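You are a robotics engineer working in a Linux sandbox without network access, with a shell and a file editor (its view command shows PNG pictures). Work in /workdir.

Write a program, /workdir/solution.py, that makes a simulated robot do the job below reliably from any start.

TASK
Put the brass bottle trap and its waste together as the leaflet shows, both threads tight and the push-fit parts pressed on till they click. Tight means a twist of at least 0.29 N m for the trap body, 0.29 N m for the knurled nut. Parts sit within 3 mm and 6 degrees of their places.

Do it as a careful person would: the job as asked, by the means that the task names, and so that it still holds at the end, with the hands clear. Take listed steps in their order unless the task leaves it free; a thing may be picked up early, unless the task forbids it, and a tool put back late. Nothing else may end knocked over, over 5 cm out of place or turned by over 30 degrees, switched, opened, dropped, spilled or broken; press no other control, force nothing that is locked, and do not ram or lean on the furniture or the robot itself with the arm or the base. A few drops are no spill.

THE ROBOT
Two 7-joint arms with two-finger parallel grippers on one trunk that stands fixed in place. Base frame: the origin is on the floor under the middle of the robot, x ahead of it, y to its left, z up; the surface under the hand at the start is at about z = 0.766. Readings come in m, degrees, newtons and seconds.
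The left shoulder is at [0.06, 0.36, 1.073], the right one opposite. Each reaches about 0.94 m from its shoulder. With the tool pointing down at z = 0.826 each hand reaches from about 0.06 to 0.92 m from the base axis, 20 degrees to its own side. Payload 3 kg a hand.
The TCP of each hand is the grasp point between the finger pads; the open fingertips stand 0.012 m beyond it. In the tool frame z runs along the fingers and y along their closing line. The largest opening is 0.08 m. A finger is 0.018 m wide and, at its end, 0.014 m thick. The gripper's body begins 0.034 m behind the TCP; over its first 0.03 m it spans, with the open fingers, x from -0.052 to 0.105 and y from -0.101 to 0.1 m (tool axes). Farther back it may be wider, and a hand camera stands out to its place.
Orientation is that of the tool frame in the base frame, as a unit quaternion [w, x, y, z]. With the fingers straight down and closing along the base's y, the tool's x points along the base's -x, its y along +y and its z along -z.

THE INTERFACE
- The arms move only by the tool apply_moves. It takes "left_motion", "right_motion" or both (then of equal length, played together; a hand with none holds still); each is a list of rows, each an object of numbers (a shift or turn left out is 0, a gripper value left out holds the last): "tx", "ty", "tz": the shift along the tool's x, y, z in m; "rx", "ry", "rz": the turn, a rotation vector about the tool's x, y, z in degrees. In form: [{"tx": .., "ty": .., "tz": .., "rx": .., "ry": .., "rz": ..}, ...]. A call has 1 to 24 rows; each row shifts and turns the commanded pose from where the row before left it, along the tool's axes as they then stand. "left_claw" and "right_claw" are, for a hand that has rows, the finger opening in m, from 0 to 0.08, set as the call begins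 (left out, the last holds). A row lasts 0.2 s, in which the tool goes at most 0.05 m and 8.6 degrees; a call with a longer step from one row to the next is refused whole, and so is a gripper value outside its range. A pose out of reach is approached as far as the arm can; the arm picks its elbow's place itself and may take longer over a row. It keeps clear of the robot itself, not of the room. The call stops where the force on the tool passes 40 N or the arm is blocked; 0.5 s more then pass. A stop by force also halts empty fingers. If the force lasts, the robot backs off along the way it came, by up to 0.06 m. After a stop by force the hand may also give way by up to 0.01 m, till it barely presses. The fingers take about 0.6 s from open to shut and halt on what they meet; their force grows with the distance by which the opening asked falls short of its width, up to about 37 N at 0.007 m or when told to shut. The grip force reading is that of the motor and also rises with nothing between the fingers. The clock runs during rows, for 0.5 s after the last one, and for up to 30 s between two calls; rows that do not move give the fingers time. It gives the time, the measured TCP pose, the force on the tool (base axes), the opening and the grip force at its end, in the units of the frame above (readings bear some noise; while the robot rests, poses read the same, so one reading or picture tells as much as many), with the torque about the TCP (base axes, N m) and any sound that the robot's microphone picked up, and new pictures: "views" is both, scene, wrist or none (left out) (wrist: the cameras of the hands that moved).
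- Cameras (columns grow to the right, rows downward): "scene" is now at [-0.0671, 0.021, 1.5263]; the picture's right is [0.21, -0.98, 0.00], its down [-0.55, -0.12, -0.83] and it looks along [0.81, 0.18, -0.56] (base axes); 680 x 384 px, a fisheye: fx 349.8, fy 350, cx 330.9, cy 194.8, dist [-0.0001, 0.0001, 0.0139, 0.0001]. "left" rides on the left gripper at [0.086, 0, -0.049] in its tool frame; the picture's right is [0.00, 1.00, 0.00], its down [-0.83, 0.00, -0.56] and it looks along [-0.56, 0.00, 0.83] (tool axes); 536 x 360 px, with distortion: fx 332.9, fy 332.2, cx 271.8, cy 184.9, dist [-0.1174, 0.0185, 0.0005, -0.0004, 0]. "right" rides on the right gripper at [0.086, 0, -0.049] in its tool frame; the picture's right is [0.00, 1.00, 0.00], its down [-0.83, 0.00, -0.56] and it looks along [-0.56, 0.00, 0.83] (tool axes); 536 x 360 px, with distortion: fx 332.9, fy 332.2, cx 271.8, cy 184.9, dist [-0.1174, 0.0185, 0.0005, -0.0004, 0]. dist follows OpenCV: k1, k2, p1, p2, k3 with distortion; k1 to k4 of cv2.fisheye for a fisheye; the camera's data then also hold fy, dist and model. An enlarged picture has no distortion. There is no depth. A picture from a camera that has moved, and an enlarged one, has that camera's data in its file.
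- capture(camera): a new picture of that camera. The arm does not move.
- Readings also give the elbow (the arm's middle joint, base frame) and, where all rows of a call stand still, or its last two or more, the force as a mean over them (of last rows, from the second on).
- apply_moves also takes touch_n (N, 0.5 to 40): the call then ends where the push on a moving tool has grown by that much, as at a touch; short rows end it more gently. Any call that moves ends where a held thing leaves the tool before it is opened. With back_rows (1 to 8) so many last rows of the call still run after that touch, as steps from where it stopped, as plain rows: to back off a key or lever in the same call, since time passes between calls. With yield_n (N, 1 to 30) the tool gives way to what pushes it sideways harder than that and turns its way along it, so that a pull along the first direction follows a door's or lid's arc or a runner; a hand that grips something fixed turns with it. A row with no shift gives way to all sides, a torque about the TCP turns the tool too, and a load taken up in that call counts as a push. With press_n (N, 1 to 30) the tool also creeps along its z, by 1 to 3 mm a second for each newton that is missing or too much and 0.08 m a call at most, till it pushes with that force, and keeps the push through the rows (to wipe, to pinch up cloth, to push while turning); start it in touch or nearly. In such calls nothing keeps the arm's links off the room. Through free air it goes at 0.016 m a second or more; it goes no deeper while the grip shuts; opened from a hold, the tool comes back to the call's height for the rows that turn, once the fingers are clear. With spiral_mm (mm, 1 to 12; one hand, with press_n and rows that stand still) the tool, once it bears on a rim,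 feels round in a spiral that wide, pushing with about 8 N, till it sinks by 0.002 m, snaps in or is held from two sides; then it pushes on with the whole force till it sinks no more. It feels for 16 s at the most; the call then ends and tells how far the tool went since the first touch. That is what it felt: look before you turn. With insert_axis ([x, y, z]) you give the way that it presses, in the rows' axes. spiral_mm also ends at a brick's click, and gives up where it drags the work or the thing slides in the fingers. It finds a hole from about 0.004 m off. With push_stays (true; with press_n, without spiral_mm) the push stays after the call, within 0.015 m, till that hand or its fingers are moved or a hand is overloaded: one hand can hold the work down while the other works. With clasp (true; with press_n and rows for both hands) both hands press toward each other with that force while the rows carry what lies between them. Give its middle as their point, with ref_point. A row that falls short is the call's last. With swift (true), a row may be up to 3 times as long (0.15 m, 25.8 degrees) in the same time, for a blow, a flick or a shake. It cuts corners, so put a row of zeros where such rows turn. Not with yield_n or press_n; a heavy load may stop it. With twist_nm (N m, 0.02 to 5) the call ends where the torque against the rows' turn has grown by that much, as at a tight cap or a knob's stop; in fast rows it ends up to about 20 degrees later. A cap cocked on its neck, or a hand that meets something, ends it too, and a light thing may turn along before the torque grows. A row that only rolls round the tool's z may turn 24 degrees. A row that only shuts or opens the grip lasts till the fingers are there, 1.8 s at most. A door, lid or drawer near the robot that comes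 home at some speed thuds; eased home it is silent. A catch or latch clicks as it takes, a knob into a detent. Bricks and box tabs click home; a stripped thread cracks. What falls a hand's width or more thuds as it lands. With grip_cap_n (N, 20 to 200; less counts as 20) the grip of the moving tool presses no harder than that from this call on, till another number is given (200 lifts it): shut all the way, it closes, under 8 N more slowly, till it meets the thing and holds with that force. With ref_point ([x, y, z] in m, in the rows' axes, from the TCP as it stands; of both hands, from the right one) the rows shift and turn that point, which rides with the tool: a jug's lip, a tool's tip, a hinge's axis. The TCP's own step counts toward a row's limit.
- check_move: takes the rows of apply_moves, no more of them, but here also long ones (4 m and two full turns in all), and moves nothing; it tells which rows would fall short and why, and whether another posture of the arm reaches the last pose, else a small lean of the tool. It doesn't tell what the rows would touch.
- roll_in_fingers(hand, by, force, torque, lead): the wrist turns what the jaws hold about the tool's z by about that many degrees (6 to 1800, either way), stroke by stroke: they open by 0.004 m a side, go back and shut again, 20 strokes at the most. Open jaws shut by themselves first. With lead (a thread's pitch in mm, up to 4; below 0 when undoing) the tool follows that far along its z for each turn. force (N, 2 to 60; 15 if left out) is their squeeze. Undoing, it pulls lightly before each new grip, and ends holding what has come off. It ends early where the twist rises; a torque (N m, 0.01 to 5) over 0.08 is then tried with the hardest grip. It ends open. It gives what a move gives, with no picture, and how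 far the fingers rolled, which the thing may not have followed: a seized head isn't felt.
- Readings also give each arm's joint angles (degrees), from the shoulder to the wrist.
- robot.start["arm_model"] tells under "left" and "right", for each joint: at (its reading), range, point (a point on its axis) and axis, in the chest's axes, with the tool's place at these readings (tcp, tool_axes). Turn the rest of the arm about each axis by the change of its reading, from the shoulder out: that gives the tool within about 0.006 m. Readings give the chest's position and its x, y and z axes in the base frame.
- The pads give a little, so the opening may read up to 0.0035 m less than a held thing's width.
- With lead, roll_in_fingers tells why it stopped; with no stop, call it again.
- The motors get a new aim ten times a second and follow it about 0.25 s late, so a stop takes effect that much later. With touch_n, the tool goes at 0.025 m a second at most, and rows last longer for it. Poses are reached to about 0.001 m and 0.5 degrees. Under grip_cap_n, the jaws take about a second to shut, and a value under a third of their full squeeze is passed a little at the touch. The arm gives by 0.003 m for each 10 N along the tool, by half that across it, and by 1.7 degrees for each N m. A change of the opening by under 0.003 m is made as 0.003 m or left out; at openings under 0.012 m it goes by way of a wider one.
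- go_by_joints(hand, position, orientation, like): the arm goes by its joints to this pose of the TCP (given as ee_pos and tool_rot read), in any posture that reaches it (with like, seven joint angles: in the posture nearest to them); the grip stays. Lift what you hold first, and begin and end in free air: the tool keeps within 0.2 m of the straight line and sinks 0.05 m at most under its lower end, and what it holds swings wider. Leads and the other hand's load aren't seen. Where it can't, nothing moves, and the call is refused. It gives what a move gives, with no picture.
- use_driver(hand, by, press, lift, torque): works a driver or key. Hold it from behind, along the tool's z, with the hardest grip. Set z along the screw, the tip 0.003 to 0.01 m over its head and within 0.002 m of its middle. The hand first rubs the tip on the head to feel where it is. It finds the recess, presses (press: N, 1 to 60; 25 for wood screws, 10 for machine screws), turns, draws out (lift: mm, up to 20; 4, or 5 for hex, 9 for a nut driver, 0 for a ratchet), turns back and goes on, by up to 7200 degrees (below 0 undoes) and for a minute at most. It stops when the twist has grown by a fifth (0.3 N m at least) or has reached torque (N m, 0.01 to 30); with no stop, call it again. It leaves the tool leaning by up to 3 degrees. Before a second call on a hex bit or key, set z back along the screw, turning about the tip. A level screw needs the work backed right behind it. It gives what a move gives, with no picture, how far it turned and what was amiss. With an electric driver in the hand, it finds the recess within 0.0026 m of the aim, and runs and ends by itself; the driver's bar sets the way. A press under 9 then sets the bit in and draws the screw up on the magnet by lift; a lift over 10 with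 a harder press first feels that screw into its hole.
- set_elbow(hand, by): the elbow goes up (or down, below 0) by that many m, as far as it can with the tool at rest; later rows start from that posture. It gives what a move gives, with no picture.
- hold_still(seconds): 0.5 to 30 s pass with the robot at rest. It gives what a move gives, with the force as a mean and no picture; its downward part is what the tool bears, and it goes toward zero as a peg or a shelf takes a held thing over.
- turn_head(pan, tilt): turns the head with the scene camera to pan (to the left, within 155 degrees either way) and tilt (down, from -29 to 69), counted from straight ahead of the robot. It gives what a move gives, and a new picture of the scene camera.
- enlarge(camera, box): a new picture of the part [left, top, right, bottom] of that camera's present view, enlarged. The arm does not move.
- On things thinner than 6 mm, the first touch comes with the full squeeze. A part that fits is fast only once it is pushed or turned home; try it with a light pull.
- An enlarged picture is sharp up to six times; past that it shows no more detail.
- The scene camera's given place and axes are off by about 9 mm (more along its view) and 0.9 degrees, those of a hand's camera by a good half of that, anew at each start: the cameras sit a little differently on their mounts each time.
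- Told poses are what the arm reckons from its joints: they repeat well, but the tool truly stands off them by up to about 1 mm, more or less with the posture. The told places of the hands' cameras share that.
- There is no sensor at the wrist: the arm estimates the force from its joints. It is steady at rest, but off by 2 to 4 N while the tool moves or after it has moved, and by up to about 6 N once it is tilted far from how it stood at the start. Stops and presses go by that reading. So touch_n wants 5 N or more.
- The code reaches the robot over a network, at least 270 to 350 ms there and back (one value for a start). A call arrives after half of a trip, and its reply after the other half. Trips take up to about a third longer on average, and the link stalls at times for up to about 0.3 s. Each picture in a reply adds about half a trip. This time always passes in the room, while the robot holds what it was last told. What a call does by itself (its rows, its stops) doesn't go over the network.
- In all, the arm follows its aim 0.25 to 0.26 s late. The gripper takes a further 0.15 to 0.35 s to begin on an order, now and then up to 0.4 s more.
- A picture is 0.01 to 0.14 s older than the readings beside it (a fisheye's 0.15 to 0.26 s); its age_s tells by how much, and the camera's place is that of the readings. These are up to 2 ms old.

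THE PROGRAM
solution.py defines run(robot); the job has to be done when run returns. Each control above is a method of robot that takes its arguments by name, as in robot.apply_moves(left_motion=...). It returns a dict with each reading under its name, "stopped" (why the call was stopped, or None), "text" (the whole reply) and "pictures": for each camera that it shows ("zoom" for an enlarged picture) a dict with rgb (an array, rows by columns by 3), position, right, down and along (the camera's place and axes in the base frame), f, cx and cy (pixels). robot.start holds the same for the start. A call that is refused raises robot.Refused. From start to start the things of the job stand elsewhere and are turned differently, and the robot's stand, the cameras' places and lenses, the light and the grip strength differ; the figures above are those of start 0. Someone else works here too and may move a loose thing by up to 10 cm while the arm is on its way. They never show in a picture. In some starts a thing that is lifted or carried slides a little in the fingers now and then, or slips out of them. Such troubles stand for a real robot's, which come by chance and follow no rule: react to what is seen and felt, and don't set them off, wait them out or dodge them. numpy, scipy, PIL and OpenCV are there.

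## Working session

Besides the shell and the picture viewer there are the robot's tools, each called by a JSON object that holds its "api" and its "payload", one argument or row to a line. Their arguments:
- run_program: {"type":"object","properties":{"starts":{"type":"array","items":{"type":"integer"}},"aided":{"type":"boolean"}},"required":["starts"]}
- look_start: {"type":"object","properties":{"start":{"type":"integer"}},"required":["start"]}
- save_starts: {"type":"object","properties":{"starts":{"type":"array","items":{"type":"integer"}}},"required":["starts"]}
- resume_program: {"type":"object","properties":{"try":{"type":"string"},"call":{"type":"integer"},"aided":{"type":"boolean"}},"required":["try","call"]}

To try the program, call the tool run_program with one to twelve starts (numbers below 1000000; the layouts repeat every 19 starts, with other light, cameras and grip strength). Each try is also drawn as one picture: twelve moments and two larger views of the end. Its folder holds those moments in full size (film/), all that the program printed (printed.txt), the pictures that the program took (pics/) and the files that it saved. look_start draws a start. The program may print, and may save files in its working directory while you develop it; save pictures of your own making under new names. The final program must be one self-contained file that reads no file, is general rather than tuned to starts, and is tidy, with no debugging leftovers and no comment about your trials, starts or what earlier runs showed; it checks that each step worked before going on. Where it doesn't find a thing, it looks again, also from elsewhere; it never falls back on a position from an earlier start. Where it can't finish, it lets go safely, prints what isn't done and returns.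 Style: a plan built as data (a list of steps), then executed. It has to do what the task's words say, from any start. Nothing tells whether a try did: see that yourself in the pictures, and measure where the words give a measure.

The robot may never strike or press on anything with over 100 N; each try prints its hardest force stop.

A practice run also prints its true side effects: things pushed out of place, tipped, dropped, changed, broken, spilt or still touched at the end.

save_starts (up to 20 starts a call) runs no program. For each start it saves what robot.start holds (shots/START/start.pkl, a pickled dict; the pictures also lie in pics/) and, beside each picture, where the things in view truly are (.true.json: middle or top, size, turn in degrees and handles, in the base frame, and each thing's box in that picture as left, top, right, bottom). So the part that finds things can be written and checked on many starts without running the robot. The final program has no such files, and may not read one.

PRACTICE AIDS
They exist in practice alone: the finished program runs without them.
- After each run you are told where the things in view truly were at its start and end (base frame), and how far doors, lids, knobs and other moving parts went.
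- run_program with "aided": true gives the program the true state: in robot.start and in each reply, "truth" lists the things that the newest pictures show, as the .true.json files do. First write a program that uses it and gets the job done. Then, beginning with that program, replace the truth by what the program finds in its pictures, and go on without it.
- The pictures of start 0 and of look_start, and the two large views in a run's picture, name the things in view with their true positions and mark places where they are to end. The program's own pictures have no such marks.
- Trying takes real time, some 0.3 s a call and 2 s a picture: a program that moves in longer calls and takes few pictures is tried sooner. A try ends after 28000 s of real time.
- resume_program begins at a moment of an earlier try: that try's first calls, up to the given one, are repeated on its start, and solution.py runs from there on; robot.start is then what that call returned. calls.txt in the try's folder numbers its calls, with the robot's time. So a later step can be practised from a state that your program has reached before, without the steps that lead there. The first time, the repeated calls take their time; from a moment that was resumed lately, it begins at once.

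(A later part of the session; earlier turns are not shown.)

```bash
cd /workdir; ls src dev; wc -l src/*.py; grep -n "fit_held" -r src/*.py
```

```text
dev:
boss.py
cal0.pkl
cal16.pkl
clasp.py
devlib.py
drop.py
e1.py
e2.py
e3.py
e4.py
e5.py
ed.py
exp.py
f.sh
fall.py
grips.py
hook.py
kin.py
kin2.py
kk.py
lg.sh
log.txt
meas.py
meas2.py
mock.py
mont.py
recal.py
res.py
room.py
sheet.py
side.py
sm.sh
src_022
src_024
src_025
src_029
src_031
src_032
src_033pre
src_034
t_bias.py
t_bias2.py
t_body.py
t_cal.py
t_col.py
t_col2.py
t_drift.py
t_exam.py
t_fall.py
t_first.py
t_gap.py
t_gap2.py
t_gap3.py
t_insp.py
t_kin.py
t_leaf.py
t_line.py
t_line2.py
t_line3.py
t_line4.py
t_lu.py
t_mem.py
t_mockbody.py
t_model.py
t_moved.py
t_moves.py
t_none.py
t_park.py
t_perch.py
t_plan.py
t_plan2.py
t_prof.py
t_prof2.py
t_ref.py
t_ring.py
t_route.py
t_scan.py
t_see.py
t_share.py
t_sur.py
t_sur2.py
t_swing.py
t_swing2.py
t_swing3.py
t_tube.py
t_tube2.py
t_tw.py
tomo.py
top.py
tort.py
vis0.py

src:
a_head.py
b_parts.py
build.sh
c_vision.py
d_room.py
e_hand.py
f_job.py
g_fit.py
h_screw.py
i_plan.py
   73 src/a_head.py
  200 src/b_parts.py
  290 src/c_vision.py
  262 src/d_room.py
  145 src/e_hand.py
  289 src/f_job.py
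  499 src/g_fit.py
  103 src/h_screw.py
   95 src/i_plan.py
 1956 total
src/g_fit.py:45:def fit_held(view, part, pose, tool, blockers):
src/g_fit.py:58:def fit_held_tube(view, part, pose, tool, blockers):
src/g_fit.py:314:            score, seen = (fit_held_tube if part is TUBE else fit_held)(view, part, pose, tool, hand.solids()[:6])
```

```bash
cd /workdir; cat src/g_fit.py
```

```text
CLICK_FORCE = 31       # N
PINCH_BULGE = 0.5 * MM  # a ring held by its wall looks that much farther from the fingers than it is
UPTURNED = 120         # the lean from which a part has to be turned over


@dataclass
class Grip:
    """A planned grip: the way in, the tool's pose in the part's frame and the fingers' opening."""
    way: Option
    tool: np.ndarray
    opening: float
    by_wall: bool
    final: bool  # whether the part can be put on the trap in this grip


def grip_on(part, pose, ground, yaw, tilt):
    """The tool's pose in the part's frame for a grip, or None if the pads would not get hold."""
    dip = FINGERTIP * np.cos(np.radians(tilt)) + 0.009 * abs(np.sin(np.radians(tilt)))
    grip = tool_pose(Z * max(part.pinch * MM, part.tips * MM + dip), yaw, tilt) @ shift(-Y * part.wall * MM)
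    down = -(pose @ grip)[2, 2]
    if down < 0.5:
        return None
    tips = apply(pose @ grip, np.array([[-0.009, 0, FINGERTIP], [0.009, 0, FINGERTIP]]))
    grip = grip @ shift(-Z * max(0, ground + 1.2 * MM - tips[:, 2].min()) / down)
    contact = apply(inverse(grip), Z * part.pinch * MM)
    return grip if abs(contact[0]) < 0.007 and contact[2] < 0.011 else None


def grip_cost(hand, pose, tool):
    """A good grip is from above, with level jaws, and lets the camera see what lies under the part."""
    under = unit(apply(inverse(tool @ hand.mount) @ pose, -Z * HOVER * MM))
    return ((180 - lean_of(tool)) / 35) ** 2 + 20 * tool[2, 1] ** 2 + 1.5 * (abs(under[1]) > 0.43)


def way_in(tool):
    """The tool's poses on the way to a grip, in it and after the lift."""
    return [tool @ shift(-Z * 0.08), tool @ shift(-Z * 0.03), tool, shift(Z * 0.04) @ tool]


def fingertips_at(point, yaw, tilt):
    """The tool's pose with the lower edges of its fingertips either side of a point."""
    return tool_pose(point, yaw, tilt) @ shift([-0.009 * np.sign(round(tilt / 10)), 0, -FINGERTIP])


def fit_held(view, part, pose, tool, blockers):
    """Fit a part in the fingers: about as it was taken, unless it has clearly slid."""
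    lever = part.middle(pose) - tool[:3, 3]
    likely = level(0.003) + [swing(tool[:3, axis], 3, lever) for axis in (0, 1)]
    possible = [slide(np.cross(Z, tool[:3, 1]), 0.008), slide(Z, 0.01), swing(tool[:3, 1], 20, lever)]
    slid = fit(view, part, pose, possible, blockers)[1]
    hit = better(fit(view, part, pose, likely, blockers), fit(view, part, slid, likely + [slide(Z, 0.002)], blockers))
    if np.linalg.norm((hit[1] - pose)[:3, 3]) > 0.004:
        slight = [(twist, span / 4) for twist, span in likely]
        return better(search(view, part, pose, slight, 1.2, blockers, rounds=10), hit)
    return hit


def fit_held_tube(view, part, pose, tool, blockers):
    """Fit the tube in the fingers, where it can slide a long way down and swing a little."""
    def near(drop, swung):
        start = shift(-Z * drop * MM) @ turn(tool[:3, 1] * swung, tool[:3, 3]) @ pose
        lever = part.middle(start) - tool[:3, 3]
        freedoms = level(0.0007) + [slide(Z, 0.001), swing(tool[:3, 1], 1, lever)]
        score, seen = search(view, HELD_TUBE, start, freedoms, 2, blockers, rounds=10)
        return score - 0.002 * drop - 0.008 * abs(swung), seen

    return max(itertools.starmap(near, itertools.product(range(0, 22, 3), range(-6, 7, 2))), key=lambda hit: hit[0])


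class Fitter(Bench):
    """Putting the parts on the trap."""

    def __init__(self, robot):
        super().__init__(robot)
        self.origin = None
        self.failed_grips = []

    def put_on(self, step):
        astray = self.origin and not self.hand.load and step.part not in self.room.loose
        if not (astray and self.settle(step)):
            if not self.hand.load:
                self.take(step)
            self.insert(step)
            if not self.settle(step):
                raise Trouble("it is not seen on the trap")
        self.origin, self.failed_grips = None, []
        self.sounds.clear()

    def placings(self, step, held):
        """The ways to bring a held part down on the trap, from where the camera sees past it."""
        eye = (inverse(held) @ self.hand.mount)[:3, 3]
        sight = np.hypot(*eye[:2]) * HOVER / (HOVER + max(0, eye[2] / MM))
        aside = shift(-unit(eye * [1, 1, 0]) * max(0, step.part.shape.radius + 0.004 - sight))
        lowest = step.mouth + 2 if step.part.wall else step.release  # a finger inside a ring stops on the rim
        return [Option(0, [self.room.on_axis(step.mouth + HOVER, heading) @ aside @ inverse(held),
                           self.room.on_axis(step.mouth + 3, heading) @ inverse(held),
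                           self.room.on_axis(lowest, heading) @ inverse(held)])
                for heading in (YAWS if step.heading is None else [step.heading])]

    def plan_grip(self, step):
        """Choose a hand that can both take the part and put it on. Gives the grip, or None."""
        part, room = step.part, self.room
        poses = [room.loose[part]]
        if part.reversible and lean_of(poses[0]) > 45:
            poses.append(poses[0] @ turn(X * 180, part.shape.centre))
        ground = room.ground(part.middle(poses[0]))[2]
        on_trap = room.rise_of(part, poses[0]) > 0.03
        if part.wall and (on_trap or lean_of(poses[0]) > 20):
            return None
        snug, opening = (part, *room.fitted) if on_trap else (part,), opening_for(part, 14)
        best, limit = None, np.inf
        for tilt, pose in itertools.product((0,) if part.wall else TILTS, poses):
            grips = [grip_on(part, pose, ground, yaw, tilt) for yaw in range(0, 360, 5)]
            tools = [pose @ grip for grip in grips if grip is not None]
            options = [Option(abs(tilt) / 60 + grip_cost(self.hand, pose, tool) + self.tried(tool), way_in(tool))
                       for tool in tools]
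            for hand in sorted(self.hands, key=lambda hand: hand is not self.hand):
                extra = 0 if hand is self.hand else 0.2
                taking = best_option(room, hand.arm, hand.joints, options, hand_balls(opening), snug, limit - extra)
                if taking is None:
                    continue
                grip = inverse(pose) @ taking.path[2]
                placings = self.placings(replace(step, heading=None), inverse(grip))
                placing = best_option(room, hand.arm, taking.joints, placings, hand_balls(opening_for(part, 10)),
                                      room.fitted, limit - extra - taking.cost)
                if placing:
                    best = hand, pose, Grip(taking, grip, opening, by_wall=bool(part.wall), final=True)
                    limit = taking.cost + placing.cost + extra
        if best is None:
            return None
        self.hand, room.loose[part], grip = best
        return grip

    def plan_pinch(self, step):
        """Choose a hand that can pinch the part's wall, only to move it. Gives the grip, or None."""
        part, room, options = step.part, self.room, []
        core = apply(room.loose[part], part.core())
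        ways = unit(np.roll(core, 1, axis=0) - np.roll(core, -1, axis=0))
        for (point, way), yaw, tilt in itertools.product(zip(core[::2], ways[::2]), YAWS, (0, 25, -25)):
            tool = fingertips_at(point, yaw, tilt)
            for shallow, depth in enumerate((0.005, 0.002, 0)) if abs(way @ tool[:3, 1]) < 0.15 else ():
                down = shift(-Z * min(depth, point[2] - room.ground(point)[2] - 1.5 * MM)) @ tool
                cost = abs(tilt) / 25 + (core[:, 2].max() - point[2]) / 0.004 + shallow
                options.append(Option(cost + self.tried(down), way_in(down)))
        if min(part.rim()) and (part.wall or abs(room.loose[part][2, 2]) > 0.4):
            return self.grip_to_move(part, options, np.ptp(part.rim()) + 0.014, by_wall=True)

    def plan_clasp(self, step):
        """Choose a hand that can take the part across its middle, only to move it. Gives the grip, or None."""
        part, room, options = step.part, self.room, []
        pose, upturned = room.loose[part], lean_of(room.loose[part]) > UPTURNED
        slender = part.shape.height > 4 * part.shape.radius
        for along, yaw, tilt in itertools.product((0, 0.02, -0.02) if slender else (0,), YAWS, (0, 20, -20)):
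            point = part.middle(pose) + along * pose[:3, 2]
            point[2] = max(point[2] - (0.004 if slender else 0.01), room.ground(point)[2] + 1.5 * MM)
            tool = fingertips_at(point, yaw, tilt)
            tool = shift(unit(tool[:3, 0] * [1, 1, 0]) * np.sign(tilt) * 3 * MM) @ tool
            skew = np.sin(2 * np.arccos(np.clip(tool[:3, 1] @ pose[:3, 2], -1, 1))) ** 2
            leant = abs(tilt - 20) / 4 if upturned else abs(tilt) / 25
            options.append(Option(leant + 4 * skew + abs(along) / 0.02 + self.tried(tool), way_in(tool)))
        if not part.wall:
            opening = 2 * (part.shape.radius if slender else part.shape.reach) + 0.01
            return self.grip_to_move(part, options, min(0.08, opening), by_wall=False)

    def grip_to_move(self, part, options, opening, by_wall):
        with suppress(Trouble):
            option = self.choose(options, opening, (part, *self.room.fitted))
            return Grip(option, inverse(self.room.loose[part]) @ option.path[2], opening, by_wall, final=False)

    def tried(self, tool):
        """The cost of a grip for the times that the fingers have closed there, along that line, in vain."""
        return 1.5 * sum(abs(tool[:3, 1] @ other[:3, 1]) > 0.85 and np.linalg.norm((tool - other)[:3, 3]) < 0.03
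                         for other in self.failed_grips)

    def choose_grip(self, step):
        """A grip to put the part on with, or one to move it first if it lies badly. None if there is neither."""
        part, pose = step.part, self.room.loose[step.part]
        misses = sum(np.linalg.norm(other[:3, 3] - part.middle(pose)) < 0.05 for other in self.failed_grips)
        plans = [self.plan_grip, self.plan_pinch, self.plan_clasp]
        first = 2 if lean_of(pose) > UPTURNED else (misses // 2 + bool(part.wall and lean_of(pose) > 5)) % 3
        return next(filter(None, (plan(step) for plan in plans[first:] + plans[:first])), None)

    def close_in(self, step):
        """Bring the open hand up to the part, looking at it from afar and from near. Gives the grip."""
        part, room = step.part, self.room
        for _ in range(6):
            if part not in room.loose:
                self.find(part)
            grip = self.choose_grip(step)
            pose, hand = room.loose[part], self.hand
            if grip is None or not self.gets_to(grip.way):
                self.failed_grips += [pose @ grip.tool] if grip else []
                self.look_again_at(part)
                continue
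            hand.open(grip.opening)
            seen = self.examine(part)
            if (seen is None or not agree(part, pose, seen, 0.015)
                    or room.hand_clearance((seen @ grip.tool)[None], hand.balls(), (part, *room.fitted)) < -2 * MM):
                continue
            pose, tool = seen, seen @ grip.tool
            hand.glide(tool @ shift(-Z * (0.026 + max(0, part.highest(pose) - tool[2, 3]))))
            seen = self.examine(part)
            if seen is not None and agree(part, pose, seen, 0.004):
                return grip
            hand.glide(tool @ shift(-Z * 0.08))
        if part in room.loose:
            self.misses.append((part, room.loose.pop(part)))
        raise Trouble("no hand gets at it")

    def take(self, step):
        part, room = step.part, self.room
        grip = self.close_in(step)
        hand, tool = self.hand, room.loose[part] @ grip.tool
        self.failed_grips.append(tool)
        near = tool @ shift(-Z * np.linalg.norm((hand.pose - tool)[:3, 3]))
        hand.glide(near)
        if grip.by_wall and grip.final:
            self.dip_into_ring(tool)
        else:
            hand.feel(tool, 7, 0.004 if grip.final else 0.002)
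        short = apply(inverse(hand.measured), tool[:3, 3])[2]
        if short > (0.003 if grip.final else 0.006):
            hand.glide(near)
            raise Trouble("the fingers met something on their way down")
        width = hand.shut(200 if grip.final and not part.wall else 20) / MM
        least, most = (part.width - 3.8, part.width + 2) if grip.final else (2, grip.opening / MM - 6)
        if not least < width < most:
            hand.open(grip.opening)
            hand.glide(near)
            raise Trouble(f"the fingers shut to {width:.1f} mm")
        self.origin = part, room.loose.pop(part), tool, hand.joints
        hand.load = part, shift(Z * short * grip.by_wall) @ inverse(grip.tool)
        hand.glide(shift(Z * 0.03) @ hand.pose, 0.015)
        if not grip.final:
            if not self.turn_over(grip):
                self.set_aside(grip)
            raise Trouble("it first had to be moved to where the fingers can get round it")

    def free_spots(self):
        """Places on the counter to put a part down, each with a cost for its neighbours and its distance."""
        room = self.room
        for y in np.arange(-0.24, 0.17, 0.08):
            spot = room.ground(apply(room.kit, np.array([-0.19, y, 0])))
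            gaps = [np.linalg.norm(other.middle(place) - spot) for other, place in room.loose.items()]
            yield spot, (sum(max(0, 0.13 - gap) for gap in gaps) / 0.004
                         + np.linalg.norm(spot - self.hand.pose[:3, 3]) / 0.2)

    def put_down(self, options, opening):
        """Take the held part to the end of the best of the options, let go and draw the hand up."""
        hand = self.hand
        option = self.choose(options, opening, hands=[hand])
        self.travel(option)
        self.fallen.add(hand.load[0])
        with suppress(Trouble):
            hand.feel(option.path[1], 7, 0.004)
        hand.open(opening)
        down = hand.pose
        hand.glide(shift(Z * 0.06) @ down)
        return down

    def turn_over(self, grip):
        """Swing an upturned part past its edge and let it tip right side up. Tells whether its grip allowed that."""
        room, hand = self.room, self.hand
        part, held = hand.load
        tilts = [tilt for tilt in range(-50, -91, -5) if lean_of(tool_pose(0 * Z, 0, tilt) @ held) < 79]
        if grip.by_wall or lean_of(hand.pose @ held) < UPTURNED or not tilts:
            return False
        options = []
        for (spot, cost), yaw, rise in itertools.product(self.free_spots(), YAWS[::2], (0.004, 0.012, 0.02, 0.03)):
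            tool = tool_pose(spot, yaw, tilts[0])
            down = shift(Z * (spot[2] + rise - part.lowest(tool @ held))) @ tool
            options.append(Option(cost + rise / 0.004, [shift(Z * 0.05) @ down, down]))
        pose = self.put_down(options, grip.opening) @ held
        rest = part.resting(part.rests[0], heading_of(pose[:3, 2]))
        room.loose[part] = shift(room.ground(part.middle(pose))) @ rest
        return True

    def set_aside(self, grip):
        """Put the held part on a free place of the counter, its top toward the robot.

        One that hangs by its wall is trailed, so that it comes to lie flat.
        """
        room, hand = self.room, self.hand
        part, held = hand.load
        pose, tilt = hand.pose @ held, np.degrees(np.arcsin(-hand.pose[2, 0]))
        aside = Y * np.sign(part.middle(held)[1]) * np.mean(part.rim()) * grip.by_wall
        trail, tips = 0 * Y, (hand.pose @ inverse(fingertips_at(0 * Z, hand.yaw, tilt)))[2, 3] - part.lowest(pose)
        if grip.by_wall and lean_of(pose) > 20:
            trail, tips = 2 * aside, 0.003
        options = []
        for (spot, cost), yaw in itertools.product(self.free_spots(), YAWS):
            down = fingertips_at(spot + Z * max(tips, 2 * MM), yaw, tilt) @ shift(-aside)
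            facing = 0 if grip.by_wall else 2 + 2 * (down @ held)[0, 2]
            options.append(Option(cost + facing, [shift(Z * 0.065) @ down @ shift(trail), down]))
        down = self.put_down(options, grip.opening)
        room.loose[part] = shift(room.ground(apply(down, aside))) if grip.by_wall else down @ held

    def dip_into_ring(self, tool):
        """Put a finger into a ring: down to the peg that centres it, or else to just over the ground."""
        tips = apply(tool, Z * FINGERTIP)
        depth = np.clip((tips - self.room.ground(tips))[2] - 2 * MM, 0, 0.005)
        self.hand.feel(shift(Z * 0.003) @ tool, 7, 0.004)
        self.hand.feel(shift(-Z * depth) @ tool, 7, 0.0015)

    def line_up(self, step):
        """Hold the part over the trap, and measure both. Gives its pose at height 0 on the axis."""
        part, room, hand = step.part, self.room, self.hand
        for _ in range(3):
            held = hand.load[1]
            self.travel(self.choose(self.placings(step, held), opening_for(part, 10), room.fitted, [hand]))
            tool, mouth = hand.measured, room.on_axis(step.mouth)[:3, 3]
            pose = tool @ held
            view = hand.look([mouth, pose[:3, 3], apply(pose, Z * part.shape.height)], 0.042)
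            score, seen = (fit_held_tube if part is TUBE else fit_held)(view, part, pose, tool, hand.solids()[:6])
            if score > 0.35:
                hand.load = part, shift(-Y * PINCH_BULGE * bool(part.wall)) @ inverse(tool) @ seen
            self.locate_trap(view, step.onto)
            if lean_of(hand.pose @ hand.load[1]) < 6:
                return room.heading_of(hand.pose @ hand.load[1])
        raise Trouble("it keeps shifting in the fingers")

    def insert(self, step):
        """Lower the held part onto the trap and let go of it."""
        part, room, hand = step.part, self.room, self.hand
        inside = step.mouth - max(2.5, (step.mouth - step.release) / 2)
        self.sounds.clear()
        for _ in range(3):
            heading = self.line_up(step)
            held = hand.load[1]
            over, down = (room.on_axis(height, heading) @ inverse(held)
                          for height in (step.mouth + 3, step.release - 3))
            hand.feel(over, 8, 0.005)
            hand.feel(down, 6 if part.wall else 8, 0.001 if part.wall else 0.002)
            if not part.wall and room.height_of(hand.measured @ held) > inside:
                hand.play([hand.pose] * 3, press_n=10, spiral_mm=4, insert_axis=(hand.pose[:3, :3].T @ -Z).tolist())
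                down = shift(Z * (down - hand.pose)[2, 3]) @ hand.pose
                hand.feel(down, 8)
            if part.wall or room.height_of(hand.measured @ held) < inside:
                break
            hand.glide(shift(Z * 0.02) @ over)
        else:
            raise Trouble("it does not go on")
        if step.click and step.release == step.rest:
            hand.glide(shift(-Z * 0.011) @ down, MM, touch_n=CLICK_FORCE - 3)
        hand.open(opening_for(part, 9))
        room.fitted[part] = shift(Z * step.rest * MM) @ turn(Z * heading)
        hand.glide(hand.pose @ shift(-Z * 0.06), 0.02)

    def inspect(self, step):
        """Look at a part on the trap, from a second side if need be. Gives its pose, or None."""
        part, room = step.part, self.room
        seat = room.fitted.pop(part, shift(Z * step.rest * MM))
        top = room.on_axis(step.rest)[:3, 3] + Z * part.shape.height
        centre, radius = top - Z * part.shape.height / 4, part.shape.reach + 0.03
        camera = self.hand.measured @ self.hand.mount
        way = apply(inverse(camera), centre)
        in_sight = unit(way)[2] > 0.9 and way[2] < 0.23 and camera[2, 3] > top[2] + 0.03
        for from_here in (in_sight, False):
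            room.fitted[part] = seat
            if not from_here:
                over = room.on_axis(max(step.mouth, room.height_of(shift(top))))[:3, 3]
                self.look_down_on(over, yaw=-50 if self.hand.yaw > 0 else 50)
            pose = self.find_on_trap(self.hand.look(centre, radius), step)
            if pose is not None:
                room.fitted[part] = shift(Z * step.rest * MM) @ turn(Z * room.heading_of(pose))
                return pose
        return None

    def find_on_trap(self, view, step):
        """The pose of the part in a picture of the trap: in its seat, or else hung up over it."""
        part, room = step.part, self.room
        self.locate_trap(view, step.onto)
        seat = room.kit @ room.fitted.pop(part)
        blockers, mask = self.hand.solids() + room.stack(), view.coloured(part.colour, COLOURS_ON_TRAP)

        def rated(score, pose):
            share = coverage(view, part, [pose], mask, blockers)[0]
            return score * min(1, share / (0.8 if part.colour == "brass" else 0.6)), pose

        def possible(poses):
            if part.hooks:
                return room.clearance(np.array([apply(pose, part.core()) for pose in poses]), MM / 10) > 0
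            return [part.lowest(pose) > seat[2, 3] - 1.5 * MM for pose in poses]

        turning = [swing(Z, 12)] if part.extras else []
        score, pose = fit(view, part, seat, [slide(Z, 0.0015)] + level(0.0005) + turning, blockers)
        sight = part.middle(pose) - view.eye
        seated = rated(score, shift(sight * max(0, (seat - pose)[2, 3]) / sight[2]) @ pose)
        starts = self.perches(step, seat)
        if part.hooks:
            starts = np.array(starts)[possible(starts)]
            starts = starts[np.argsort(-coverage(view, part, starts, mask, blockers))[:50]]
        blur = blurs_for(view, part, part.middle(seat))[0]
        rough = [rated(*search(view, part, pose, [slide(Z, 0.004)] + leaning(pose, 10), blur, blockers))
                 for pose in starts]
        hung = [rated(*fit(view, part, pose, [slide(Z, 0.002)] + level(0.002) + leaning(pose, 5), blockers))
                for _, pose in unlike(part, rough, 5, 0.003, 8)]
        hung = [hit for hit in hung if possible([hit[1]])[0]]
        score, pose = better(seated, max(hung, key=lambda hit: hit[0], default=seated))
        return pose if score > 0.4 else None

    def perches(self, step, seat):
        """Poses in which a part may hang up over its seat; a ring may also hook on the rim."""
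        part, bore = step.part, step.part.shape.section[:, 0].min()
        poses = [shift(Z * rise * MM) @ seat @ turn(lean, part.shape.centre)
                 for rise in np.arange(3, step.mouth - step.rest + 8, 8)
                 for lean in (0 * X, *(20 * circle(1, 0.8)))[:9 if part.shape.height < 0.02 else 1]]
        for lean, slack, heading in itertools.product(part.hooks, (0, 0.0035, 0.007), range(0, 360, 20)):
            out, down = bore * (1 - np.cos(np.radians(lean))) + slack, bore * np.sin(np.radians(lean))
            poses += [self.room.on_axis(step.mouth, heading) @ shift([out, 0, -drop]) @ turn(Y * lean)
                      @ shift(-part.shape.centre) for drop in np.arange(down, -0.004, -0.004)]
        return poses

    def settle(self, step):
        """Press a part down till it sits in its place and has clicked. Tells whether it is on the trap."""
        part, room, felt_down = step.part, self.room, 0
        for presses in range(4):
            pose = self.inspect(step)
            if pose is None:
                return False
            height, lean = room.height_of(pose) - step.rest, lean_of(pose)
            seated = (height < 4 or felt_down) and lean < max(step.lean, 10 * (felt_down > 1))
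            clicked = any("snap" in sound or "click" in sound for sound in self.sounds)
            if seated and (clicked or not step.click or felt_down > 1):
                return True
            if presses == 3 or lean > 40:
                break
            felt = self.press(step, pose, presses)
            if seated and felt < -3.5:
                del room.fitted[part]
                return False
            felt_down += abs(felt) < 1.6
        del room.fitted[part]
        room.loose[part] = pose
        raise Trouble("it does not go down to its seat")

    def press(self, step, pose, presses):
        """Press a part down with the fingertips, one on its higher side. Gives its felt height over its rest."""
        part, room, lean = step.part, self.room, lean_of(pose)
        opening, ledge = part.ledge[0] * MM, step.rest + part.ledge[1]
        top = max(ledge, room.height_of(shift(Z * part.highest(pose)))) + 5
        low_side = heading_of(room.kit[:3, :3].T @ pose[:3, 2]) + 90 * presses * (lean < 8)
        options = []
        for yaw, tilt in itertools.product(YAWS, (0, 15, -15, -62, -75)):
            above, down = (room.on_axis(height) @ fingertips_at(0 * Z, yaw, tilt) for height in (top, ledge + 1))
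            cost = abs(tilt) / 15 + min(5, lean / 3) * abs(np.cos(np.radians(yaw - low_side)))
            options.append(Option(cost, [above @ shift(-Z * 0.04), above, down]))
        option = self.choose(options, opening, room.fitted)
        self.travel(option)
        hand, kit = self.hand, room.kit
        hand.open(opening)
        self.locate_trap(hand.look(part.middle(pose), part.shape.reach + 0.03), step.onto)
        away, above, down = (room.kit @ inverse(kit) @ tool for tool in option.path)
        hand.glide(above, 0.02)
        over_rim = top - max(ledge, step.mouth) - 2
        if lean > 8 and over_rim > 8:
            self.level_out(part, room.kit @ inverse(kit) @ pose, over_rim * MM)
        if step.click:
            hand.glide(shift(-Z * 0.022) @ down, 1.25 * MM, touch_n=CLICK_FORCE)
        else:
            hand.glide(shift(-Z * 0.014) @ down, MM, touch_n=12)
        felt = (hand.measured - down)[2, 3] / MM + 1
        hand.glide(above, 0.02)
        hand.glide(away @ shift(-Z * 0.02))
        return felt

    def level_out(self, part, pose, depth):
        """Meet the high side of a hooked part, which stands nearer to the axis, and follow it down and out."""
        hand, radius = self.hand, part.ledge[0] * MM / 2
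        high = apply(pose, unit(pose[2, :3] * [1, 1, 0]) * radius + Z * part.ledge[1] * MM)
        way, end = unit(pose[:3, 2] * [1, 1, 0]), shift(-Z * depth) @ hand.pose
        hand.glide(shift(way * ((high - self.room.kit[:3, 3]) @ way + radius + 0.002)) @ hand.pose)
        if hand.glide(end, MM, touch_n=8):
            hand.glide(shift((end - hand.pose)[:3, 3] * [1, 1, 0]) @ hand.pose, MM)

    def recover(self):
        """After trouble: put down what is held where it came from, and let go."""
        hand, room = self.hand, self.room
        if hand.load:
            part, pose, tool, joints = self.origin
            self.gets_to(Option(0, [shift(Z * 0.04) @ tool], joints))
            hand.feel(shift(Z * (tool - hand.pose)[2, 3]) @ hand.pose, 7)
            room.loose[part] = hand.pose @ inverse(tool) @ pose
        elif self.origin and self.origin[0] not in (*room.loose, *room.fitted):
            part, pose, tool, _ = self.origin
            self.fallen.add(part)
            if not hand.opening and np.linalg.norm((hand.pose - tool)[:2, 3]) < 0.02:
                room.loose[part] = pose
            elif not hand.opening and np.linalg.norm((hand.pose - room.kit)[:2, 3]) > 0.13:
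                self.origin = None  # too far off for it to have fallen on the trap
        if not hand.opening:
            hand.open(min(0.08, hand.reading("gripper_width") + 0.01))
            hand.glide(hand.pose @ shift(-Z * 0.05), 0.02, touch_n=12)


def opening_for(part, play):
    return min(0.08, (part.width + play) * MM)
```

```bash
cd /workdir; cat dev/t_line4.py; cat dev/clasp.py; cat dev/tort.py; cat dev/hook.py
```

```text
from kk import *
import sys,time,re
cv2.setNumThreads(1)
fs=[]
for run in sorted(sum([glob.glob('/workdir/runs/%s*'%a) for a in sys.argv[1].split(',')],[])):
    try: log=open(run+'/log.txt').read()
    except Exception: continue
    for n in re.findall(r'(\d+) +\d+ LINEUP inlet',log):
        seg=log[log.index('LINEUP inlet',log.index('\n%4d '%int(n))):]; seg=seg[:seg.index('_claw')]
        fs.append((run+'/k%04d_lineup.pkl'%int(n),'SPIRAL' if 'spiral' in seg else ''))
for f,sp in fs:
    d=load(f); part=TUBE;view=d['view'];st=d['state'];af=d['after'];tool=af['tool'];pose=tool@st['load'][1]
    blockers=[(a,tool@p) for a,p in fingers(af['width'])]; t0=time.time()
    score,seen=fit_held_tube(view,part,pose,tool,blockers)
    F=lambda T:'[%5.1f %5.1f %5.1f]'%tuple((T-pose)[:3,3]*1e3)
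    print(f[14:-11].replace('_start',':'),'l%2.0f'%(180-lean_of(tool)),'%.2f'%score,F(seen),'%.1fd'%np.linalg.norm(rotation_of(seen@inverse(pose))),'was',F(tool@af['load'][1]),sp,'%.1fs'%(time.time()-t0),flush=True)
    cv2.imwrite('/tmp/lu_%s.png'%f[23:26],draw(view,[(part,seen,blockers)],2)[...,::-1])
# ================================================================ development: force the clasp
_force = {"on": False}
_cg0 = Fitter.choose_grip
def _cg(s, step):
    if _force["on"]:
        g = s.plan_clasp(step); _log("PRINT DEV clasp", g is not None)
        if g: return g
    return _cg0(s, step)
Fitter.choose_grip = _cg
@dataclass
class _Clasp:
    step: object
    words: str
    first: bool = True
    def do(t, s):
        _log("TRUTH", _truth(t.step.part))
        _force["on"], t.first = t.first, False
        try: s.take(t.step)
        finally: _force["on"] = False
        _log("PRINT DEV taken"); s.recover(); s.origin, s.failed_grips = None, []
_trace(_Clasp)
_LIMIT = 800
_c = [q for q in _rest if q.part in (NUT, FLANGE, DOME, CATCHER, WASTE, TUBE)][:4]
_w = [q for q in _steps if q.part is WHITE_SEAL][0]
PLAN[:] = PLAN[:3] + [_Clasp(q, "clasp the %s 0" % q.part.name.replace(" ", "_")) for q in _c] + [_Take(_w, "take the white_seal %d" % i, i < 2) for i in range(3)] + PLAN[-1:]
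# ================================================================ development: take, drop and take again
import os as _os
try: _seed = int(_os.getcwd().split("start")[-1])
except Exception: _seed = int(abs(hash(_os.getcwd()))) % 2**31
_rng = np.random.default_rng(_seed)
TRIES = 6
_LIMIT = 900
_RINGS, _OTHERS = 2, 1
def _drop(s, step):
    part, hand, room = step.part, s.hand, s.room
    mode = _rng.choice(["lift", "rise", "swing"], p=[.4, .3, .3]); v = 0 * Z
    top = room.kit[2, 3] + (step.mouth + HOVER) * MM - (hand.pose @ hand.load[1])[2, 3]
    if mode == "lift": hand.glide(shift(-Z * _rng.uniform(0, 0.012)) @ hand.pose); v = Z * 0.006
    else:
        hand.glide(shift(Z * top * (1 if mode == "swing" else _rng.uniform(.4, 1))) @ hand.pose); v = Z * 0.005
        if mode == "swing":
            way = (room.kit - hand.pose)[:3, 3] * [1, 1, 0]; hand.glide(shift(way * _rng.uniform(.05, .45)) @ hand.pose); v = unit(way) * _rng.uniform(0.002, 0.01)
    v = v + np.r_[_rng.normal(0, 0.0012, 2), 0]
    _log("PRINT DEV drop", part.name, mode, "at", (hand.pose @ hand.load[1])[:3, 3] - room.kit[:3, 3])
    hand.load = None
    hand.play([shift(v * i) @ hand.pose for i in (1, 2, 3)], **{hand.side + "_claw": float(hand.grasped + _rng.uniform(0.004, 0.012))})
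    hand.play([hand.pose] * 2)
    hand.play([hand.pose], **{hand.side + "_claw": 0.0})
    s.recover(); s.origin = None
@dataclass
class _Take:
    step: object
    words: str
    drop: bool
    def do(t, s):
        _log("TRUTH", _truth(t.step.part))
        s.take(t.step); _log("PRINT DEV taken")
        if t.drop: _drop(s, t.step)
        else: s.recover(); s.origin, s.failed_grips = None, []
_trace(_Take)
_steps = [q for q in PLAN if isinstance(q, PutOn)]
_order = [q for q in _steps if q.part.pedestal]; _rng.shuffle(_order)
_rest = [q for q in _steps if not q.part.pedestal]; _rng.shuffle(_rest)
_order = [_order[0], _rest[0], _order[1], _rest[1], _order[2]] + _rest[2:]
_new = PLAN[:3]
for q in _order:
    k = _RINGS if q.part.pedestal else _OTHERS
    _new += [_Take(q, "take the %s %d" % (q.part.name.replace(" ", "_"), i), i < k) for i in range(k + 1)]
PLAN[:] = _new + PLAN[-1:]
def _run0(robot):
    p, bad = Plumber(robot), set()
    for step in PLAN:
        part = getattr(getattr(step, "step", None), "part", None)
        if part in bad: continue
        if not attempt(p, step):
            print("DEV FAILED", step.words, _truth(part) if part else ""); bad.add(part); p.origin, p.failed_grips = None, []
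            if part is None: return

# ================================================================ development hook
import time as _time, pickle as _pickle, traceback as _tb
np.set_printoptions(precision=2, suppress=True, linewidth=250)
_LOG = open("log.txt", "w"); _S = dict(n=0, clock=0, truth=[], pic=0, views=[], p=None)
def _log(*a): print("%4d %5.0f" % (_S["n"], _S["clock"]), *a, file=_LOG, flush=True)
_NAMES = {"bottle": "trap bottle", "flange": "waste flange", "dome": "waste dome"}
def _truth(part):
    for t in _S["truth"] or []:
        if t["name"] == _NAMES.get(part.name, part.name): return "TRUE %s yaw %s tilt %s z %s" % (t["centre"], t["yaw"], t["tilt"], t["foot_top_z"])
    return ""
def _pose(part, T):
    return "None" if T is None else "mid %s lean %.1f head %.1f foot %.1f" % ((part.middle(T) * 1e3), lean_of(T), heading_of(T[:3, 0]), T[2, 3] * 1e3)
class _Proxy:
    def __init__(s, r): s.r = r; s.start = r.start; s.Refused = r.Refused
    def __getattr__(s, name):
        f = getattr(s.r, name)
        def call(**k):
            if _S["clock"] > _LIMIT: raise _Over()
            try: rep = f(**k)
            except s.r.Refused as e:
                _log("REFUSED", name, str(e)[:300]); raise
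            _S["n"] += 1; _S["clock"] = rep.get("clock", _S["clock"])
            if rep.get("truth"): _S["truth"] = rep["truth"]
            h = k.get("hand") or ("left" if "left_motion" in k else "right" if "right_motion" in k else None)
            if h:
                extra = [l for l in rep["text"].split("\n") if not l.startswith(("left_", "right_", "clock", "chest", "head ", "left joints allow", "right joints allow", "stops so far", "stopped in"))]
                T = shift(rep[h + "_ee_pos"]); T[:3, :3] = Rotation.from_quat(np.roll(rep[h + "_tool_rot"], -1)).as_matrix()
                _log("   ", name[:5], h[0], len(k.get(h + "_motion", [])), {a.replace(h, ""): (round(b, 4) if isinstance(b, float) else b) for a, b in k.items() if not isinstance(b, list) and a != "hand"} or "",
                     T[:3, 3] * 1e3, "y%.1f l%.1f" % (wrapped(heading_of(T[:3, 1]) - 90), 180 - lean_of(T)), "F", rep[h + "_wrist_force"], "M", rep[h + "_moment"], "w%.1f" % (rep[h + "_gripper_width"] * 1e3),
                     "q", np.round(rep[h + "_joint angles"]).astype(int), (rep["stopped"] or "")[:70], extra or "")
            return rep
        return call
_fits = []
_fit0 = fit
def fit(view, part, pose, freedoms, blockers=()):
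    hit = _fit0(view, part, pose, freedoms, blockers); _fits.append((view, part, hit[0], hit[1], list(blockers))); return hit
_look0 = Camera.look
def _look(s, *a):
    v = _look0(s, *a); v.n = _S["n"]; v.cam = s.name; _S["view"] = v; return v
Camera.look = _look
def _draw(tag, view, items):
    im = cv2.resize(view.rgb, None, fx=2, fy=2, interpolation=cv2.INTER_CUBIC)
    for part, T, bl in items:
        for u in view.project(outline(view, part, T, bl, 5)[0]): cv2.circle(im, (int((2 * u[0] + .5) * 8), int((2 * u[1] + .5) * 8)), 8, (255, 0, 255), -1, cv2.LINE_AA, shift=3)
    cv2.putText(im, "%d %s" % (view.n, tag), (5, 24), 0, .8, (0, 255, 0), 2); cv2.imwrite("v%04d_%s.jpg" % (view.n, tag.split()[0]), im[..., ::-1], [1, 85])
def _keep(kind, view, **k):
    view.maps = {}; v = {a: b for a, b in view.__dict__.items()}; _pickle.dump(dict(kind=kind, view=v, truth=_S["truth"], **k), open("k%04d_%s.pkl" % (view.n, kind), "wb"))
def _state(p):
    h = p.hand
    return dict(kit=p.room.kit.copy(), fitted={a.name: b for a, b in p.room.fitted.items()}, loose={a.name: b for a, b in p.room.loose.items()}, tool=h.measured, width=float(h.reading("gripper_width")), load=h.load and (h.load[0].name, h.load[1]))
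def _wrap(cls, name, after):
    f = getattr(cls, name)
    def g(s, *a, **k):
        i = len(_fits); st = _state(s) if s.room else None
        try: r = f(s, *a, **k)
        except Trouble as e:
            _log(name, "TROUBLE", e)
            if name == "line_up": after(s, a, None, _fits[i:], st)
            raise
        after(s, a, r, _fits[i:], st); return r
    setattr(cls, name, g)
def _sc(fs, part): return " ".join("%.2f" % f[2] for f in fs if f[1] is part)
def _a_examine(s, a, r, fs, st):
    _log("EXAMINE", a[0].name, _sc(fs, a[0]), _pose(a[0], r), _truth(a[0])); _draw("examine " + a[0].name, _S["view"], [(a[0], fs[-1][3] if r is None else r, fs[-1][4])]); _keep("examine", _S["view"], part=a[0].name, state=st, result=r)
def _a_locate(s, a, r, fs, st): _log("LOCATE", a[1].name, "%.2f" % fs[-1][2], "kit", s.room.kit[:3, 3] * 1e3, "moved", (s.room.kit - st["kit"])[:2, 3] * 1e3, "fine", (s.room.pose_of(a[1]) - fs[-1][3])[:2, 3] * 1e3, _truth(a[1])); _S["loc"] = (fs[-1][1], s.room.pose_of(a[1]), fs[-1][4])
def _a_line(s, a, r, fs, st):
    part, h = a[0].part, s.hand
    if h.load and fs:
        d = (h.measured @ h.load[1]); e = h.measured @ st["load"][1]
        _log("LINEUP", part.name, _sc(fs, part), "in-hand change", (part.middle(d) - part.middle(e)) * 1e3, "foot", (d - e)[:3, 3] * 1e3, rotation_of(d @ inverse(e)), _pose(part, d), _truth(part))
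        _draw("lineup " + part.name, _S["view"], [(part, d, h.solids()[:6]), _S["loc"]]); _keep("lineup", _S["view"], part=part.name, state=st, after=_state(s))
def _a_inspect(s, a, r, fs, st):
    part = a[1].part; _log("INSPECT", part.name, _sc(fs, part), _pose(part, r), "height %.1f" % s.room.height_of(r) if r is not None else "", _truth(part))
    _draw("inspect " + part.name, _S["view"], [(part, fs[-1][3] if r is None else r, fs[-1][4]), _S["loc"]]); _keep("inspect", _S["view"], part=part.name, state=st, after=_state(s), result=r)
def _a_survey(s, a, r, fs, st):
    for part in a[1]: _log("SURVEY", part.name, _pose(part, s.room.loose.get(part)))
    for v in a[0]: _draw("survey", v, [(p, T, []) for p, T in s.room.loose.items()]); _keep("survey", v, state=st)
def _a_cal(s, a, r, fs, st): _log("CAL", a[0].side, _sc(fs, BOTTLE), "kit", s.room.kit[:3, 3] * 1e3, "%.2f" % heading_of(s.room.kit[:3, 0]), a[0].camera.correction[:3, 3] * 1e3, rotation_of(a[0].camera.correction), _truth(BOTTLE))
_wrap(Bench, "examine", _a_examine); _wrap(Bench, "locate_trap", _a_locate); _wrap(Fitter, "line_up", _a_line); _wrap(Fitter, "find_on_trap", _a_inspect); _wrap(Bench, "survey", _a_survey); _wrap(Bench, "calibrate_from", _a_cal)
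_wrap(Bench, "touch_bottle", lambda s, a, r, fs, st: _log("TOUCH lift %.1f" % (r * 1e3)))
_wrap(Plumber, "let_go_and_weigh", lambda s, a, r, fs, st: _log("TWIST %.2f turned %.1f" % (r, s.turned[a[0]]), _truth(a[0])))
_wrap(Fitter, "press", lambda s, a, r, fs, st: _log("PRESSED", a[0].part.name, r))
def _trace(cls):
    f = cls.do
    def g(s, p):
        try: f(s, p)
        except Trouble: raise
        except Exception: _log(_tb.format_exc()); raise
    cls.do = g
for _c in (Prepare, PutOn, Screw): _trace(_c)
cv2.setNumThreads(1)
_attempt0 = attempt
_UNTIL = None
_RESUME = None
_LIMIT = 1700
class _Over(BaseException): pass
def _load(p):
    d = _pickle.load(open("/workdir/runs/%s/step%02d.pkl" % _RESUME, "rb")); st = d["state"]; P = {q.name: q for q in [BOTTLE] + LOOSE_PARTS}
    p.room = Room(st["kit"]); p.room.fitted = {P[a]: b for a, b in st["fitted"].items()}; p.room.loose = {P[a]: b for a, b in st["loose"].items()}
    for i, h in enumerate(p.hands):
        h.camera.correction, h.pose, h.opening, h.reply = d["corr"][i], d["pose"][i], d["opening"][i], p.robot.r.start
        if h.side == d["side"]: p.hand = h
    p.head_pose, p.turned = d["head"], {P[a]: b for a, b in d["turned"].items()}; _S["n"] = d["n"]
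def attempt(p, step):
    if _RESUME and PLAN.index(step) < _RESUME[1]: return True
    if _RESUME and PLAN.index(step) == _RESUME[1] and p.room is None: _load(p)
    if _UNTIL is not None and step is not PLAN[-1] and PLAN.index(step) >= _UNTIL: return False
    _log("=====", PLAN.index(step), step.words, "cpu %.0f" % _time.process_time(), "real %.0f" % (_time.time() - _T0))
    if p.room:
        _pickle.dump(dict(state=_state(p), corr=[h.camera.correction for h in p.hands], grey=[h.camera.grey for h in p.hands] + [p.head.grey], pose=[h.pose for h in p.hands], opening=[h.opening for h in p.hands], side=p.hand.side, head=p.head_pose, turned={a.name: b for a, b in p.turned.items()}, n=_S["n"]), open("step%02d.pkl" % PLAN.index(step), "wb"))
    try: return _attempt0(p, step)
    except Exception:
        _log(_tb.format_exc()); print(_tb.format_exc()[-600:]); return False
_run0 = run
def run(robot):
    r = _Proxy(robot)
    if _RESUME: r.start = _pickle.load(open("/workdir/runs/%s/start.pkl" % _RESUME[0], "rb"))
    _pickle.dump(dict(r.start), open("start.pkl", "wb"))
    try: _run0(r)
    except _Over: print("DEV TIME LIMIT")
    import resource; _log("END", "cpu %.0f" % _time.process_time(), "real %.0f" % (_time.time() - _T0), "rss %d" % (resource.getrusage(0).ru_maxrss / 1024))
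_T0 = _time.time()

_print0 = print
def print(*a, **k):
    if "file" not in k: _log("PRINT", *a)
    _print0(*a, **k)
```

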